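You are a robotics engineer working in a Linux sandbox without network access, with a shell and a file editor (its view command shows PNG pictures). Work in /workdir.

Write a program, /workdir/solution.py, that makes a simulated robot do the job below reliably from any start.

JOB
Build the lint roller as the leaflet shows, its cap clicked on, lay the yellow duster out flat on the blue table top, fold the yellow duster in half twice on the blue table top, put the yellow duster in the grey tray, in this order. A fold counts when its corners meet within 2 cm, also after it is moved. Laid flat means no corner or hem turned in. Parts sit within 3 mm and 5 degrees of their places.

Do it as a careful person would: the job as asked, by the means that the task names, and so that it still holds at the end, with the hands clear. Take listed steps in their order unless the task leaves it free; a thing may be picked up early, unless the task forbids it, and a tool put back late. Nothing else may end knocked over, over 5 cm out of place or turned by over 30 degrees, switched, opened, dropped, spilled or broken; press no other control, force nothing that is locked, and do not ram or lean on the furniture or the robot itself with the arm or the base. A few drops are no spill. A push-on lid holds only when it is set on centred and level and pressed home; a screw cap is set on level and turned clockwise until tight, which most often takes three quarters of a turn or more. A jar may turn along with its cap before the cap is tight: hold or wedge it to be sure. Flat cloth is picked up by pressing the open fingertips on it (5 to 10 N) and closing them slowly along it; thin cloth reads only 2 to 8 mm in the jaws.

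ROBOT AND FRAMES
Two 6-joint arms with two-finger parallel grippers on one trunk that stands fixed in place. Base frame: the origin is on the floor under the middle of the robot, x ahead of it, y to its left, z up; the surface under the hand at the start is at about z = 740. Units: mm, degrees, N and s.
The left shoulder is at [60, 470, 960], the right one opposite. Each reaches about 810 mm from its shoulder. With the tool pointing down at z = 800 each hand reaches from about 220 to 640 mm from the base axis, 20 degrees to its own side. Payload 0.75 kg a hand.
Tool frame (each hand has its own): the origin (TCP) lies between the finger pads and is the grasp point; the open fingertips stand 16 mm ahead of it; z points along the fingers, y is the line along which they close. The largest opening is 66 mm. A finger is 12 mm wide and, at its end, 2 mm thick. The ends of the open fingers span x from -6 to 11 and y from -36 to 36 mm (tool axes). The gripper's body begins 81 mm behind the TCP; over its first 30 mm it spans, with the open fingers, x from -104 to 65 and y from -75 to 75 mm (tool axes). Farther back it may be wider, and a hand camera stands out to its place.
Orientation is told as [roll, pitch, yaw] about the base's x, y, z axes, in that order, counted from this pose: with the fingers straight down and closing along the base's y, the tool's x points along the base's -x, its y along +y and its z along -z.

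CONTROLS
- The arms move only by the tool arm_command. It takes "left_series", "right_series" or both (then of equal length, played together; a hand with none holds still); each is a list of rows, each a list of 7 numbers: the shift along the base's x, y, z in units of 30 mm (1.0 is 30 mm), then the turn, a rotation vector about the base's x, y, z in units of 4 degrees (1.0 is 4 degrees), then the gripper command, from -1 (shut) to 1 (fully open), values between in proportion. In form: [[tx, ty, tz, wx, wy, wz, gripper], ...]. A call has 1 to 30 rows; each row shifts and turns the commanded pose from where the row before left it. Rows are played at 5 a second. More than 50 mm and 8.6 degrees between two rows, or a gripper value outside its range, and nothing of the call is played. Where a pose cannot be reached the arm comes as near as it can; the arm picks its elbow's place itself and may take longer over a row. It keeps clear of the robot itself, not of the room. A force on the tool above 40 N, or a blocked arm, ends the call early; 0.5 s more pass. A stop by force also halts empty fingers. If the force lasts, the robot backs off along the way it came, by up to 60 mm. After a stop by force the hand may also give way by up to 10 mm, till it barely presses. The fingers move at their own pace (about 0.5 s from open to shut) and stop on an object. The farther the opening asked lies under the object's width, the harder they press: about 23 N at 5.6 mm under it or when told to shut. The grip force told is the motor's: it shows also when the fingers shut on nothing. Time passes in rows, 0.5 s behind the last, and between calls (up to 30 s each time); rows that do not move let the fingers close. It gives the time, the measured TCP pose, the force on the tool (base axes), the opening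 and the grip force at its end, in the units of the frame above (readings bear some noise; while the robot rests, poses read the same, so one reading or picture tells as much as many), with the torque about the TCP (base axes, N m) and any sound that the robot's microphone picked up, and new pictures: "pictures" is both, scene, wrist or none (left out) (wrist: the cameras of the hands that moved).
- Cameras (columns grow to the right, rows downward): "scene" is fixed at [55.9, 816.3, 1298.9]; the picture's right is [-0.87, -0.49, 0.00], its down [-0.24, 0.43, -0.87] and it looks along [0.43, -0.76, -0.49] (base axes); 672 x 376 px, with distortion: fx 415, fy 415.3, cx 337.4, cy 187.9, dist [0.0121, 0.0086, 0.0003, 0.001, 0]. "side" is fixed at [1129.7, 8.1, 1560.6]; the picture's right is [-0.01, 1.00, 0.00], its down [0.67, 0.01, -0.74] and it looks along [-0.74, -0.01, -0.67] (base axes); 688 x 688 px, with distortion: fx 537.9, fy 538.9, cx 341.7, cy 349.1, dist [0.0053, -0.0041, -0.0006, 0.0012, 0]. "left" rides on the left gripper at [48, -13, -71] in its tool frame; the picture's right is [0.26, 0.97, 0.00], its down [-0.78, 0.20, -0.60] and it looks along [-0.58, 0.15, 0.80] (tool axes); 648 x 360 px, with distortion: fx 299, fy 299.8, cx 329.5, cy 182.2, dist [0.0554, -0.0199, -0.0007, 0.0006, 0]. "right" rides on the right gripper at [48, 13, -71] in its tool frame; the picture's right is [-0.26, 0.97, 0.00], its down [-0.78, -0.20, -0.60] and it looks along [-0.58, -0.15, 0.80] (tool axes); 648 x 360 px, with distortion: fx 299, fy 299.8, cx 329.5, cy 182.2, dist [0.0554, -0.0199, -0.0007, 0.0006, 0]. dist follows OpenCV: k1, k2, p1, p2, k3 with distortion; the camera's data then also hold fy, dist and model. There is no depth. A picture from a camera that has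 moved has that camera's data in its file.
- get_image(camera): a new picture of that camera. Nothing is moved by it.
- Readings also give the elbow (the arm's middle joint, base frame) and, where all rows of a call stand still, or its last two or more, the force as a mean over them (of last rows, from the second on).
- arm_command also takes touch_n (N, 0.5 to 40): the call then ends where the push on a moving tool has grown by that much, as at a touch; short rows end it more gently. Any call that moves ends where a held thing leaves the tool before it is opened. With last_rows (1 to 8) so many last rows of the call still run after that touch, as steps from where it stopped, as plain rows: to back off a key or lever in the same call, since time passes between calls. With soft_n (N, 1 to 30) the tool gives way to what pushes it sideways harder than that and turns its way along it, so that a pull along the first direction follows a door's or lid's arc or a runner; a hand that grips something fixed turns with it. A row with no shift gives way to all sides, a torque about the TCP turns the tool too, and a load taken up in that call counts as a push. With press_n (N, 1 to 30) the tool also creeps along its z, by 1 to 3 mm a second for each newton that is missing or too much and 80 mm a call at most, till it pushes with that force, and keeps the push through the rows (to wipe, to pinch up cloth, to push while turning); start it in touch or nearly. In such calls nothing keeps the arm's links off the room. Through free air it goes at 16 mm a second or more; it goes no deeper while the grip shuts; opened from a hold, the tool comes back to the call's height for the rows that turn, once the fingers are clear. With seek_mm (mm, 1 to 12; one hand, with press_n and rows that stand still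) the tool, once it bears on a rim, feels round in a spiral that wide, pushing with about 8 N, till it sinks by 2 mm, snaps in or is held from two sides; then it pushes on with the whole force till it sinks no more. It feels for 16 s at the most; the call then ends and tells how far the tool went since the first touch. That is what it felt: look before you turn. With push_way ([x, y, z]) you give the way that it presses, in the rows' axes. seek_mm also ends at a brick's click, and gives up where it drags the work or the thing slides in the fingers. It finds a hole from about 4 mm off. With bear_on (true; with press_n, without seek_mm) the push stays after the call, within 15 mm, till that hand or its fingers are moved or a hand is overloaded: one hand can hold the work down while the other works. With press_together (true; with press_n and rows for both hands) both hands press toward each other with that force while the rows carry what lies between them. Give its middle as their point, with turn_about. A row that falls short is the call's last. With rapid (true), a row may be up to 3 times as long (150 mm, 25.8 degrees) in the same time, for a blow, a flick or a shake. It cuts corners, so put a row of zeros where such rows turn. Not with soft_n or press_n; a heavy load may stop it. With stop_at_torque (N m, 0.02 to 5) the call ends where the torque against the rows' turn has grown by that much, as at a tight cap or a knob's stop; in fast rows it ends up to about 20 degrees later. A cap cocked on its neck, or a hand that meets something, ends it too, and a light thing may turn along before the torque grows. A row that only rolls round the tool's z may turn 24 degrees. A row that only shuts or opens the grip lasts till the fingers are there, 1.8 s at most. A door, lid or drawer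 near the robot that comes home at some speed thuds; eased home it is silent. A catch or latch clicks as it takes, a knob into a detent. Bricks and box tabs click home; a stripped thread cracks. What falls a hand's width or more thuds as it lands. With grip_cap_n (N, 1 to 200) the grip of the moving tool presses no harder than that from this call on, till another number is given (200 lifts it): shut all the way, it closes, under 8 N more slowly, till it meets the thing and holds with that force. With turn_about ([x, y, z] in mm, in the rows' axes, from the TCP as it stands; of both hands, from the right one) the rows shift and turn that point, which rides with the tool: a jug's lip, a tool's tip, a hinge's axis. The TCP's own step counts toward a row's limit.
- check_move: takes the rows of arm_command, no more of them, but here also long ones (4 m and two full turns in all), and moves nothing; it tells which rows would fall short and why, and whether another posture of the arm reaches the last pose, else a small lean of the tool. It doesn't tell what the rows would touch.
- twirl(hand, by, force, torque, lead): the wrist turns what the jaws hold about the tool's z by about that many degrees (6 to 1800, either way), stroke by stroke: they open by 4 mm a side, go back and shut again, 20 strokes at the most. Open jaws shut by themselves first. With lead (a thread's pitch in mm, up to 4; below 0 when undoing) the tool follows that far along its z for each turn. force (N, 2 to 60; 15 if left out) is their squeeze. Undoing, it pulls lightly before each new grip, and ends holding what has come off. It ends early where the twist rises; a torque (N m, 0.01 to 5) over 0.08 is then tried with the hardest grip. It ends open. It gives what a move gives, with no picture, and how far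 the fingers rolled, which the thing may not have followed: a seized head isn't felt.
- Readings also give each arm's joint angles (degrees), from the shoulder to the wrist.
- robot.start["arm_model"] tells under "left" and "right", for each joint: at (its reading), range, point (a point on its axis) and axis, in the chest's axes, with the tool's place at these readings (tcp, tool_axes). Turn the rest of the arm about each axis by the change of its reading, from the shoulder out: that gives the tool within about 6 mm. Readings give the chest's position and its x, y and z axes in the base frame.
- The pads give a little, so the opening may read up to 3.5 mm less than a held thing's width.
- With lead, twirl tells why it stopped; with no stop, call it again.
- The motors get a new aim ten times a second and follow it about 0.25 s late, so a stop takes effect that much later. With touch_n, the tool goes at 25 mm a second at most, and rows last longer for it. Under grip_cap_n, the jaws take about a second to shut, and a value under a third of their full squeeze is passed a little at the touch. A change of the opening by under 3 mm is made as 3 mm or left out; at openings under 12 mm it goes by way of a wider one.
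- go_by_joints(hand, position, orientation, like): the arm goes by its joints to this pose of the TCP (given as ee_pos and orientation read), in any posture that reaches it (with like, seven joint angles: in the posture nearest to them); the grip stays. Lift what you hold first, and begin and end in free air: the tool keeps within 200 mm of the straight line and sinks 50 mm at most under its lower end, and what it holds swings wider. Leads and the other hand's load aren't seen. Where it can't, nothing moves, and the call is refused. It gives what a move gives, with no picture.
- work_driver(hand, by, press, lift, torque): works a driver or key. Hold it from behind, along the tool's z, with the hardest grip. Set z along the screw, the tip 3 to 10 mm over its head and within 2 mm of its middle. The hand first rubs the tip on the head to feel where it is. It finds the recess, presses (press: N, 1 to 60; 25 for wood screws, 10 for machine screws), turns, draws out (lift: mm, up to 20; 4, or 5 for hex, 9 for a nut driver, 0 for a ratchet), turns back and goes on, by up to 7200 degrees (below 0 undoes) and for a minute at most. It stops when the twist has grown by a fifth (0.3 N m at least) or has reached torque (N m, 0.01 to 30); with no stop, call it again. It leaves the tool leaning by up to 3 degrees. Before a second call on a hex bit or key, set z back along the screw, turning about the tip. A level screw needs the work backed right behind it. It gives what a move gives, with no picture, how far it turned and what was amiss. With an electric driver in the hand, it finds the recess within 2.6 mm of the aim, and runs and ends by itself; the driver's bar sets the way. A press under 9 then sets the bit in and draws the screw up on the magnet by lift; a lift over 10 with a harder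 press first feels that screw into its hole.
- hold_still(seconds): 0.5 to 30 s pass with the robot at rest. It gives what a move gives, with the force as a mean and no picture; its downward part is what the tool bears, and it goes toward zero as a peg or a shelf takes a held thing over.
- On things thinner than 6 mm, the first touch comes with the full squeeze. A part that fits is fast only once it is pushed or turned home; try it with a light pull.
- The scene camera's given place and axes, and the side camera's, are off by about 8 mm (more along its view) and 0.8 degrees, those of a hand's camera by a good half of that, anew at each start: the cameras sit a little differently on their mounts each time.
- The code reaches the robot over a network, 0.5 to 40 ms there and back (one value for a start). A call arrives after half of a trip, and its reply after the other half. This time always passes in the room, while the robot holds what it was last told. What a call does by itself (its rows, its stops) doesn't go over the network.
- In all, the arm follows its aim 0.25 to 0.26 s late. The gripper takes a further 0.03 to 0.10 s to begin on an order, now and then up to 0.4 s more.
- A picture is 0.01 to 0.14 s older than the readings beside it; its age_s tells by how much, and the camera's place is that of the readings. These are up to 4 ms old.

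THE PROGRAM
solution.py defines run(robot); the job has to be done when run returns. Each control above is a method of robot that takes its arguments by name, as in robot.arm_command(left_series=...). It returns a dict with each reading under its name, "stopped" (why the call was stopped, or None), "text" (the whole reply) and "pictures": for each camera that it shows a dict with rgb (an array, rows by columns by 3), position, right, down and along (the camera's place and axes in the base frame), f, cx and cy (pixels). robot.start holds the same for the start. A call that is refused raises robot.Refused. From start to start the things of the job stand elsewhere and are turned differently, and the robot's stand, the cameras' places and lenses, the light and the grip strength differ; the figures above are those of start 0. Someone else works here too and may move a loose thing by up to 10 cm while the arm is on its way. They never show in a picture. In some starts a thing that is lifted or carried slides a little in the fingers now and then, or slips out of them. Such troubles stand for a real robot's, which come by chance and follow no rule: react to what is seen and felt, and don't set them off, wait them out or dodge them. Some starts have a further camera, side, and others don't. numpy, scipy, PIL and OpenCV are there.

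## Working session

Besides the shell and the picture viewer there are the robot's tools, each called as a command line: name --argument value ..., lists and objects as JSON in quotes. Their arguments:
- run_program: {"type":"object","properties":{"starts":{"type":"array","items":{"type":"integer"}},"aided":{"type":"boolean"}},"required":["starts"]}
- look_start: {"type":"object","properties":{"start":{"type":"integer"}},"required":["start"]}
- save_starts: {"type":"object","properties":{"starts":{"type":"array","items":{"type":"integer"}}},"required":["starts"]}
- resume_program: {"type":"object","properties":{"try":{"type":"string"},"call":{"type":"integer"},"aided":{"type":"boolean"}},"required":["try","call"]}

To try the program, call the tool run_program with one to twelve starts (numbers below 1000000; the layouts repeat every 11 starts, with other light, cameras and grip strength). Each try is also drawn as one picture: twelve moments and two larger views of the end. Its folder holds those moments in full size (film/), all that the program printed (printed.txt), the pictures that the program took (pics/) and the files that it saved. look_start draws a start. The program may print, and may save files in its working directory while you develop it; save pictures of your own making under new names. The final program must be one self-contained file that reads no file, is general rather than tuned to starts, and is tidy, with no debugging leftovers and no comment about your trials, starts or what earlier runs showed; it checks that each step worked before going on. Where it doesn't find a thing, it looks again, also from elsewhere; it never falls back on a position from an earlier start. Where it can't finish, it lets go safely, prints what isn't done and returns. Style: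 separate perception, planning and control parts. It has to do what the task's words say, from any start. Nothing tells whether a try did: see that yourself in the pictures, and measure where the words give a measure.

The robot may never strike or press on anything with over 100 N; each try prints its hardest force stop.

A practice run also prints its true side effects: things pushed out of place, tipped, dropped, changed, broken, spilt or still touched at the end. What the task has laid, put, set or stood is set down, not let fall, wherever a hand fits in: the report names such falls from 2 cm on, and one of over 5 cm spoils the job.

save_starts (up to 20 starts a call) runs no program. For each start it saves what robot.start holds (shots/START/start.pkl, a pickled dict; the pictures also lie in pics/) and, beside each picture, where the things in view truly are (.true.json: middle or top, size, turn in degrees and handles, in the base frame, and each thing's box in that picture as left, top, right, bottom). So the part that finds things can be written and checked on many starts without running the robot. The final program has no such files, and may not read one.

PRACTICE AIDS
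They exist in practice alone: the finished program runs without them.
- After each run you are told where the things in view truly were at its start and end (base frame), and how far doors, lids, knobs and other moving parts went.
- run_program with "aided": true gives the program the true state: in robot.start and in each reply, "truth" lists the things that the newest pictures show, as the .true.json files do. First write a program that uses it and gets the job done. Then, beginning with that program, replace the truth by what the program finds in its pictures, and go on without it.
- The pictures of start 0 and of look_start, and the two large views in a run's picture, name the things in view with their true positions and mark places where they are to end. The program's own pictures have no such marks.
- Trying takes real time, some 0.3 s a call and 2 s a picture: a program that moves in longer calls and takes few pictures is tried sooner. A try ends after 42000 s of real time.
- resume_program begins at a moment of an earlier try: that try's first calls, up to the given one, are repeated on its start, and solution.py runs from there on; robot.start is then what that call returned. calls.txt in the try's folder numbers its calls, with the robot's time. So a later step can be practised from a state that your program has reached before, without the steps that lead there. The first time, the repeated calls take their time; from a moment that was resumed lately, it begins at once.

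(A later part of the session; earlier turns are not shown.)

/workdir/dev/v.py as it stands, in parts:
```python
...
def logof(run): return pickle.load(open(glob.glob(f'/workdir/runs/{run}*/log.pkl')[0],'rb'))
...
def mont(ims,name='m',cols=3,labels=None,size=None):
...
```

```bash
cd /workdir && for s in 0 3 5 8; do echo == $s; grep -v checkpoint runs/019_start$s/out.txt | cut -c1-220; done
```

```text
== 0
[33] t=55 rt=75 heap [[485, 10, 771], [437, -81, 741], [375, -159, 743], [514, -82, 759]] open 0.18 top 802.0 
[40] t=84 rt=142 pinch right [ 394.  -138.4] 47 0 [3.1 2.7 4.8] [-0.5 -0.1 23.4] w 2.2
[42] t=90 rt=160 hang [[314, 137, 938], [390, 108, 944], [302, 106, 1062], [390, 38, 1096]] open 0.1 top 1244.0 
[44] t=96 rt=185 laid [[326, 2, 741], [386, -56, 745], [237, -222, 742], [348, -190, 741]] open 0.27 top 855.0 
[47] t=100 rt=206  [[326, 2, 741], [386, -56, 745], [237, -223, 742], [348, -190, 741]] open 0.27 top 855.0 
[47] t=100 rt=206 no stance left [ 325.7 -178.6]
[48] t=100 rt=207  [[326, 2, 741], [386, -56, 745], [237, -223, 742], [348, -190, 741]] open 0.27 top 855.0 
[48] t=100 rt=207 no stance left [ 318.5 -175.1]
[49] t=100 rt=208  [[326, 2, 741], [386, -56, 745], [237, -223, 742], [348, -190, 741]] open 0.27 top 855.0 
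[49] t=100 rt=208 no stance left [ 311.4 -171.5]
Traceback (most recent call last):
  File "solution.py", line 1376, in run
    try: main(rig,spy)
         ~~~~^^^^^^^^^
  File "solution.py", line 1472, in main
    lead(rig,{h:[[*rig.at[h][:2],900,*rig.at[h][3:]]] for h in HANDS})
                   ~~~~~~^^^
KeyError: 'left'
== 3
[33] t=54 rt=75 heap [[605, -31, 768], [506, -91, 741], [398, -151, 741], [585, -128, 768]] open 0.2 top 804.0 
[40] t=79 rt=108 pinch right [ 424.9 -143.3] 16 0 [2.1 2.9 2.1] [-0.   0.6 18. ] w 0.0
[43] t=84 rt=113 heap [[605, -31, 767], [506, -91, 741], [395, -135, 741], [585, -129, 770]] open 0.2 top 801.0 
[50] t=96 rt=141 pinch right [ 430.4 -128.6] 10 0 [3.9 3.9 3. ] [ 1.7  2.3 19.5] w 0.0
[53] t=101 rt=145 heap [[606, -32, 766], [507, -91, 741], [399, -113, 741], [586, -131, 769]] open 0.2 top 802.0 
[60] t=118 rt=237 pinch right [ 544.1 -117.6] 72 10 [2.  2.3 7.1] [-0.5 -2.1 20.3] w 3.8
[62] t=124 rt=266 hang [[406, 127, 979], [409, 76, 1069], [357, 149, 1065], [382, 72, 1216]] open 0.08 top 1246.0 
[64] t=130 rt=292 laid [[359, -60, 741], [327, -205, 741], [311, -175, 750], [353, -312, 812]] open 0.22 top 848.0 
[67] t=134 rt=309  [[359, -60, 741], [327, -205, 741], [311, -175, 750], [353, -312, 812]] open 0.22 top 848.0 
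[74] t=151 rt=369 pinch left [356.2 -84.8] -97 20 [ 2.7 -4.7  3.4] [-3.7 -1.  11.6] w 2.7
[77] t=158 rt=401 two [[293, 66, 1113], [298, -179, 939], [302, -113, 950], [326, -189, 1081]] open 0.15 top 1119.0 
[78] t=158 rt=405 120 241 [  6.2 -11.6   5.7] [5.1 7.4 3.8] 2.7 3.8
[79] t=159 rt=407 126 251 [-6.7  7.4 -6.6] [4.1 7.1 3.4] 2.7 3.8
[80] t=160 rt=410 132 263 [ 2.  -5.  -0.2] [5.4 8.8 3.8] 2.7 3.8
[81] t=161 rt=413 138 273 [-5.2  5.4 -5.2] [6.1 9.3 3.6] 2.7 3.8
[82] t=162 rt=418 144 283 [ 1.9 -5.3  3.6] [ 4.4 10.6  3.1] 3.1 3.8
[83] t=162 rt=421 150 291 [  6.3 -18.2   4.7] [ 3.8 12.6  4.6] 2.9 4.0
[85] t=163 rt=426 spread [[288, 100, 1101], [283, -184, 942], [298, -143, 958], [319, -221, 1081]] open 0.13 top 1119.0 
[87] t=169 rt=452 down [[523, 103, 753], [394, -181, 741], [410, -143, 742], [557, -218, 741]] open 0.26 top 781.0 
[92] t=181 rt=472 flat1 [[561, 91, 747], [396, -178, 741], [414, -142, 742], [568, -245, 741]] open 0.31 top 781.0 
[92] t=181 rt=472 no stance left [ 414.  -168.8]
== 5
[33] t=56 rt=71 heap [[452, 73, 748], [373, -22, 741], [281, -45, 742], [448, -35, 749]] open 0.18 top 799.0 
[40] t=80 rt=104 pinch right [307.8 -36.9] 17 0 [0.8 3.5 4.2] [-0.6  4.1 23.7] w 0.0
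[43] t=86 rt=109 heap [[454, 73, 748], [373, -22, 741], [276, -20, 741], [447, -37, 751]] open 0.18 top 799.0 
[50] t=99 rt=163 pinch right [413.8 -23.1] 67 0 [2.1 1.7 9.5] [-0.2 -2.2 20.7] w 3.2
[52] t=104 rt=191 hang [[369, 117, 949], [386, 70, 1037], [285, 91, 1066], [353, 97, 1187]] open 0.1 top 1237.0 
[54] t=110 rt=226 laid [[318, -120, 741], [358, -204, 759], [240, -295, 746], [333, -319, 805]] open 0.23 top 861.0 
[57] t=115 rt=249  [[318, -121, 741], [352, -211, 768], [239, -297, 746], [332, -320, 805]] open 0.23 top 861.0 
[57] t=115 rt=249 no stance left [ 263.6 -292.3]
[58] t=115 rt=251  [[318, -121, 741], [352, -211, 768], [239, -297, 746], [332, -320, 805]] open 0.23 top 861.0 
[58] t=115 rt=251 no stance left [ 271.4 -290.8]
[59] t=115 rt=252  [[318, -121, 741], [352, -211, 768], [239, -297, 746], [332, -320, 805]] open 0.23 top 861.0 
[59] t=115 rt=252 no stance left [ 279.3 -289.3]
Traceback (most recent call last):
  File "solution.py", line 1376, in run
    try: main(rig,spy)
         ~~~~^^^^^^^^^
  File "solution.py", line 1472, in main
    lead(rig,{h:[[*rig.at[h][:2],900,*rig.at[h][3:]]] for h in HANDS})
                   ~~~~~~^^^
KeyError: 'left'
== 8
[33] t=55 rt=61 heap [[474, -24, 763], [438, -124, 741], [386, -263, 741], [515, -126, 773]] open 0.18 top 798.0 
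[40] t=78 rt=101 pinch right [ 398.4 -237.9] 64 0 [3.6 2.7 5.2] [ 2.5  2.9 28.2] w 2.4
[42] t=84 rt=123 hang [[401, 65, 860], [371, 102, 872], [322, 95, 1064], [384, 35, 1072]] open 0.11 top 1219.0 
[44] t=90 rt=145 laid [[391, -108, 741], [350, -50, 741], [248, -302, 741], [340, -222, 741]] open 0.29 top 851.0 
[47] t=95 rt=160  [[391, -108, 741], [350, -50, 741], [248, -302, 741], [340, -222, 741]] open 0.29 top 851.0 
[54] t=112 rt=260 pinch left [349.7 -75. ] -91 14 [ 2.8 -4.4  5.7] [-2.2 -3.1 17.1] w 4.6
[57] t=118 rt=288 two [[274, 63, 987], [243, 23, 1073], [255, -171, 963], [329, -204, 942]] open 0.16 top 1134.0 
[58] t=119 rt=291 120 240 [  6.3 -13.    6.4] [4.1 6.5 3.6] 4.4 2.2
[59] t=119 rt=293 126 247 [  5.8 -14.8   5.9] [3.5 6.9 4.3] 4.4 2.2
[60] t=120 rt=296 132 256 [ 0.  -4.7 -3.9] [4.2 9.8 3.5] 4.6 2.4
[61] t=121 rt=299 138 263 [-2.  -6.1 -5.4] [ 3.2 15.   2.8] 4.8 2.6
[63] t=122 rt=304 spread [[281, 85, 980], [236, 45, 1066], [250, -168, 975], [311, -199, 945]] open 0.17 top 1125.0 
[65] t=128 rt=331 down [[412, 93, 741], [464, 62, 750], [417, -171, 743], [415, -204, 741]] open 0.34 top 788.0 
[70] t=140 rt=357 flat1 [[416, 94, 741], [473, 60, 744], [430, -167, 743], [428, -200, 741]] open 0.38 top 780.0 
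[77] t=159 rt=416 pinch left [429.   70.5] 2 0 [ 1.5 -4.2  2.4] [-0.7 -2.8 16.1] w 1.8
[84] t=173 rt=464 pinch right [ 439.  -175.5] 2 0 [3.1 4.4 4.6] [ 0.9  4.8 24.1] w 1.8
[87] t=179 rt=482 hang2 [[535, -5, 1075], [547, -34, 842], [524, -209, 1076], [512, -108, 824]] open 0.16 top 1103.0 
[89] t=184 rt=496 down2 [[222, 27, 741], [482, -16, 741], [222, -219, 758], [394, -97, 741]] open 0.39 top 787.0 
[94] t=195 rt=505 flat2 [[221, 45, 741], [483, -16, 741], [228, -225, 746], [394, -97, 741]] open 0.41 top 786.0 
```

```bash
cd /workdir/dev && python3 - <<'E'
from v import *
ims=[];lab=[]
for r,ns in (('019_start0',(33,42,44)),('019_start3',(85,)),('019_start8',(42,44,63,65)),('019_start8',(70,87,89,94))):
    log=logof(r)
    for n in ns:
        im=np.asarray(log[n]['pictures']['side']['rgb']); ims.append(im[60:560,110:560]); lab.append(r[-1]+':'+str(n))
mont(ims,cols=4,labels=lab,size=(360,400))
E
```

```text
(no output)
```

View /workdir/view/m.png

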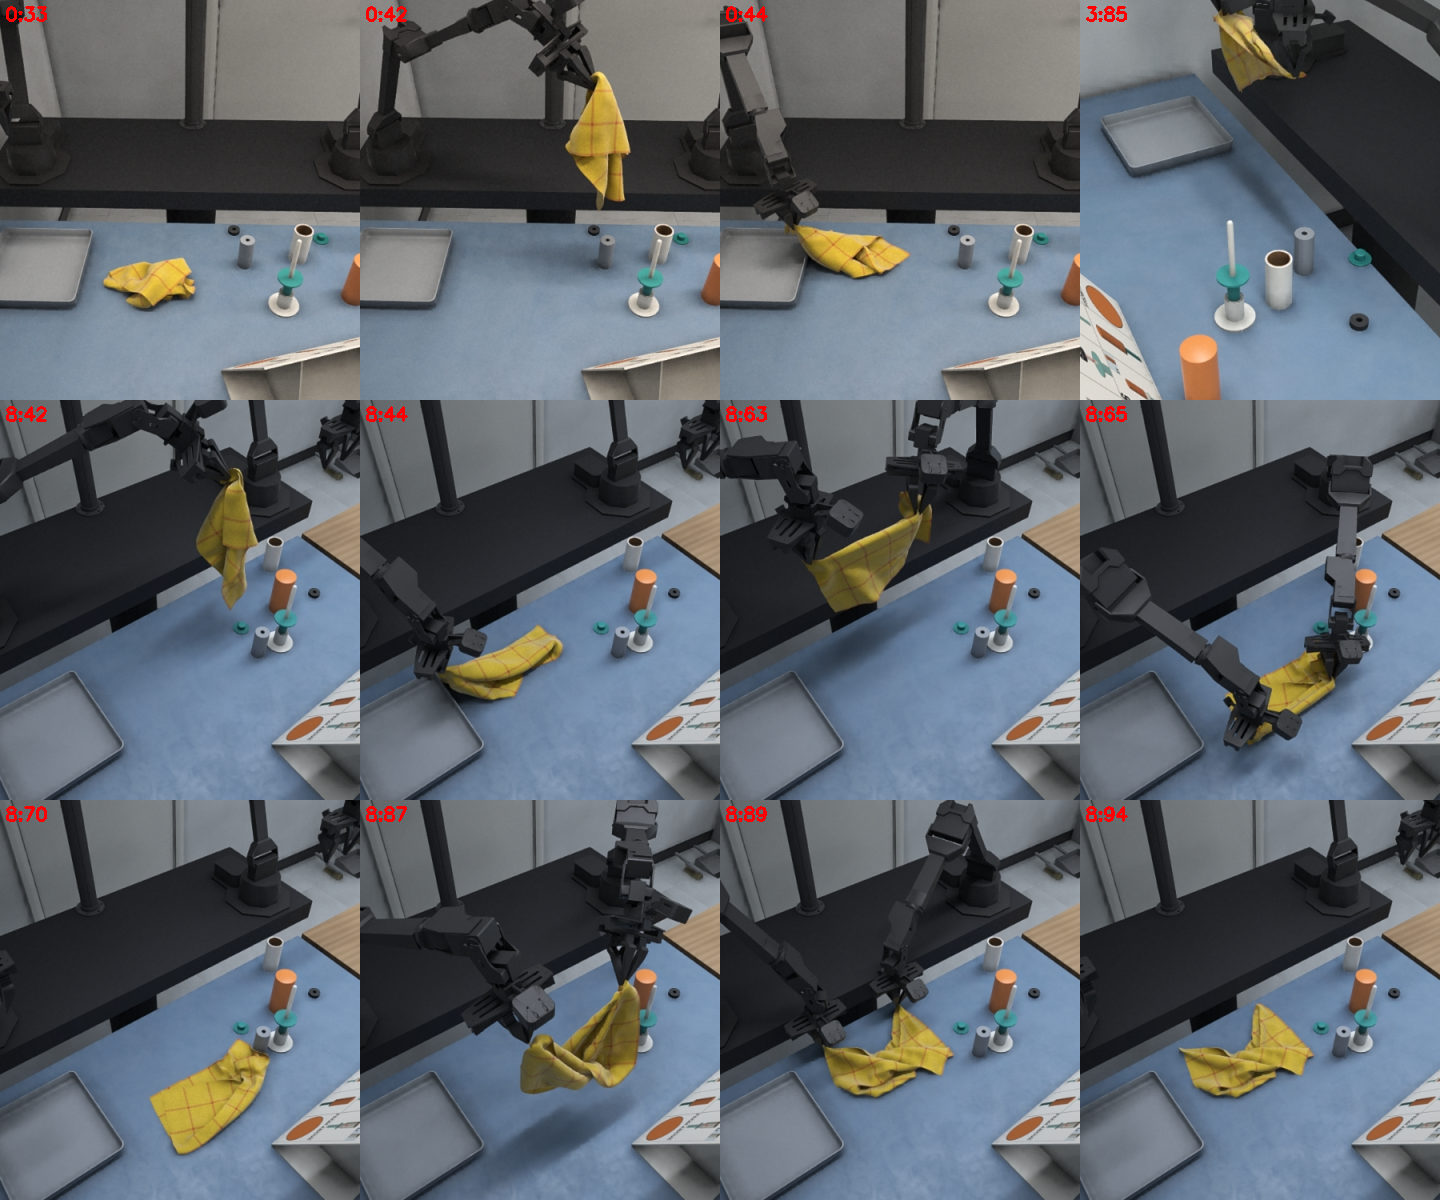

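```bash
cd /workdir/dev && python3 - <<'E'
from v import *
ims=[];lab=[]
for r,ns in (('019_start3',(38,40,48,50)),('019_start5',(38,40)),('019_start8',(75,77,82,84)),('019_start0',(38,40))):
    log=logof(r)
    for n in ns:
        for c,p in log[n]['pictures'].items():
            im=np.asarray(p['rgb'])[::-1,::-1]; ims.append(im[40:300,150:490]); lab.append(r[-1]+':'+str(n))
mont(ims,cols=4,labels=lab,size=(380,290))
E
```

```text
(no output)
```

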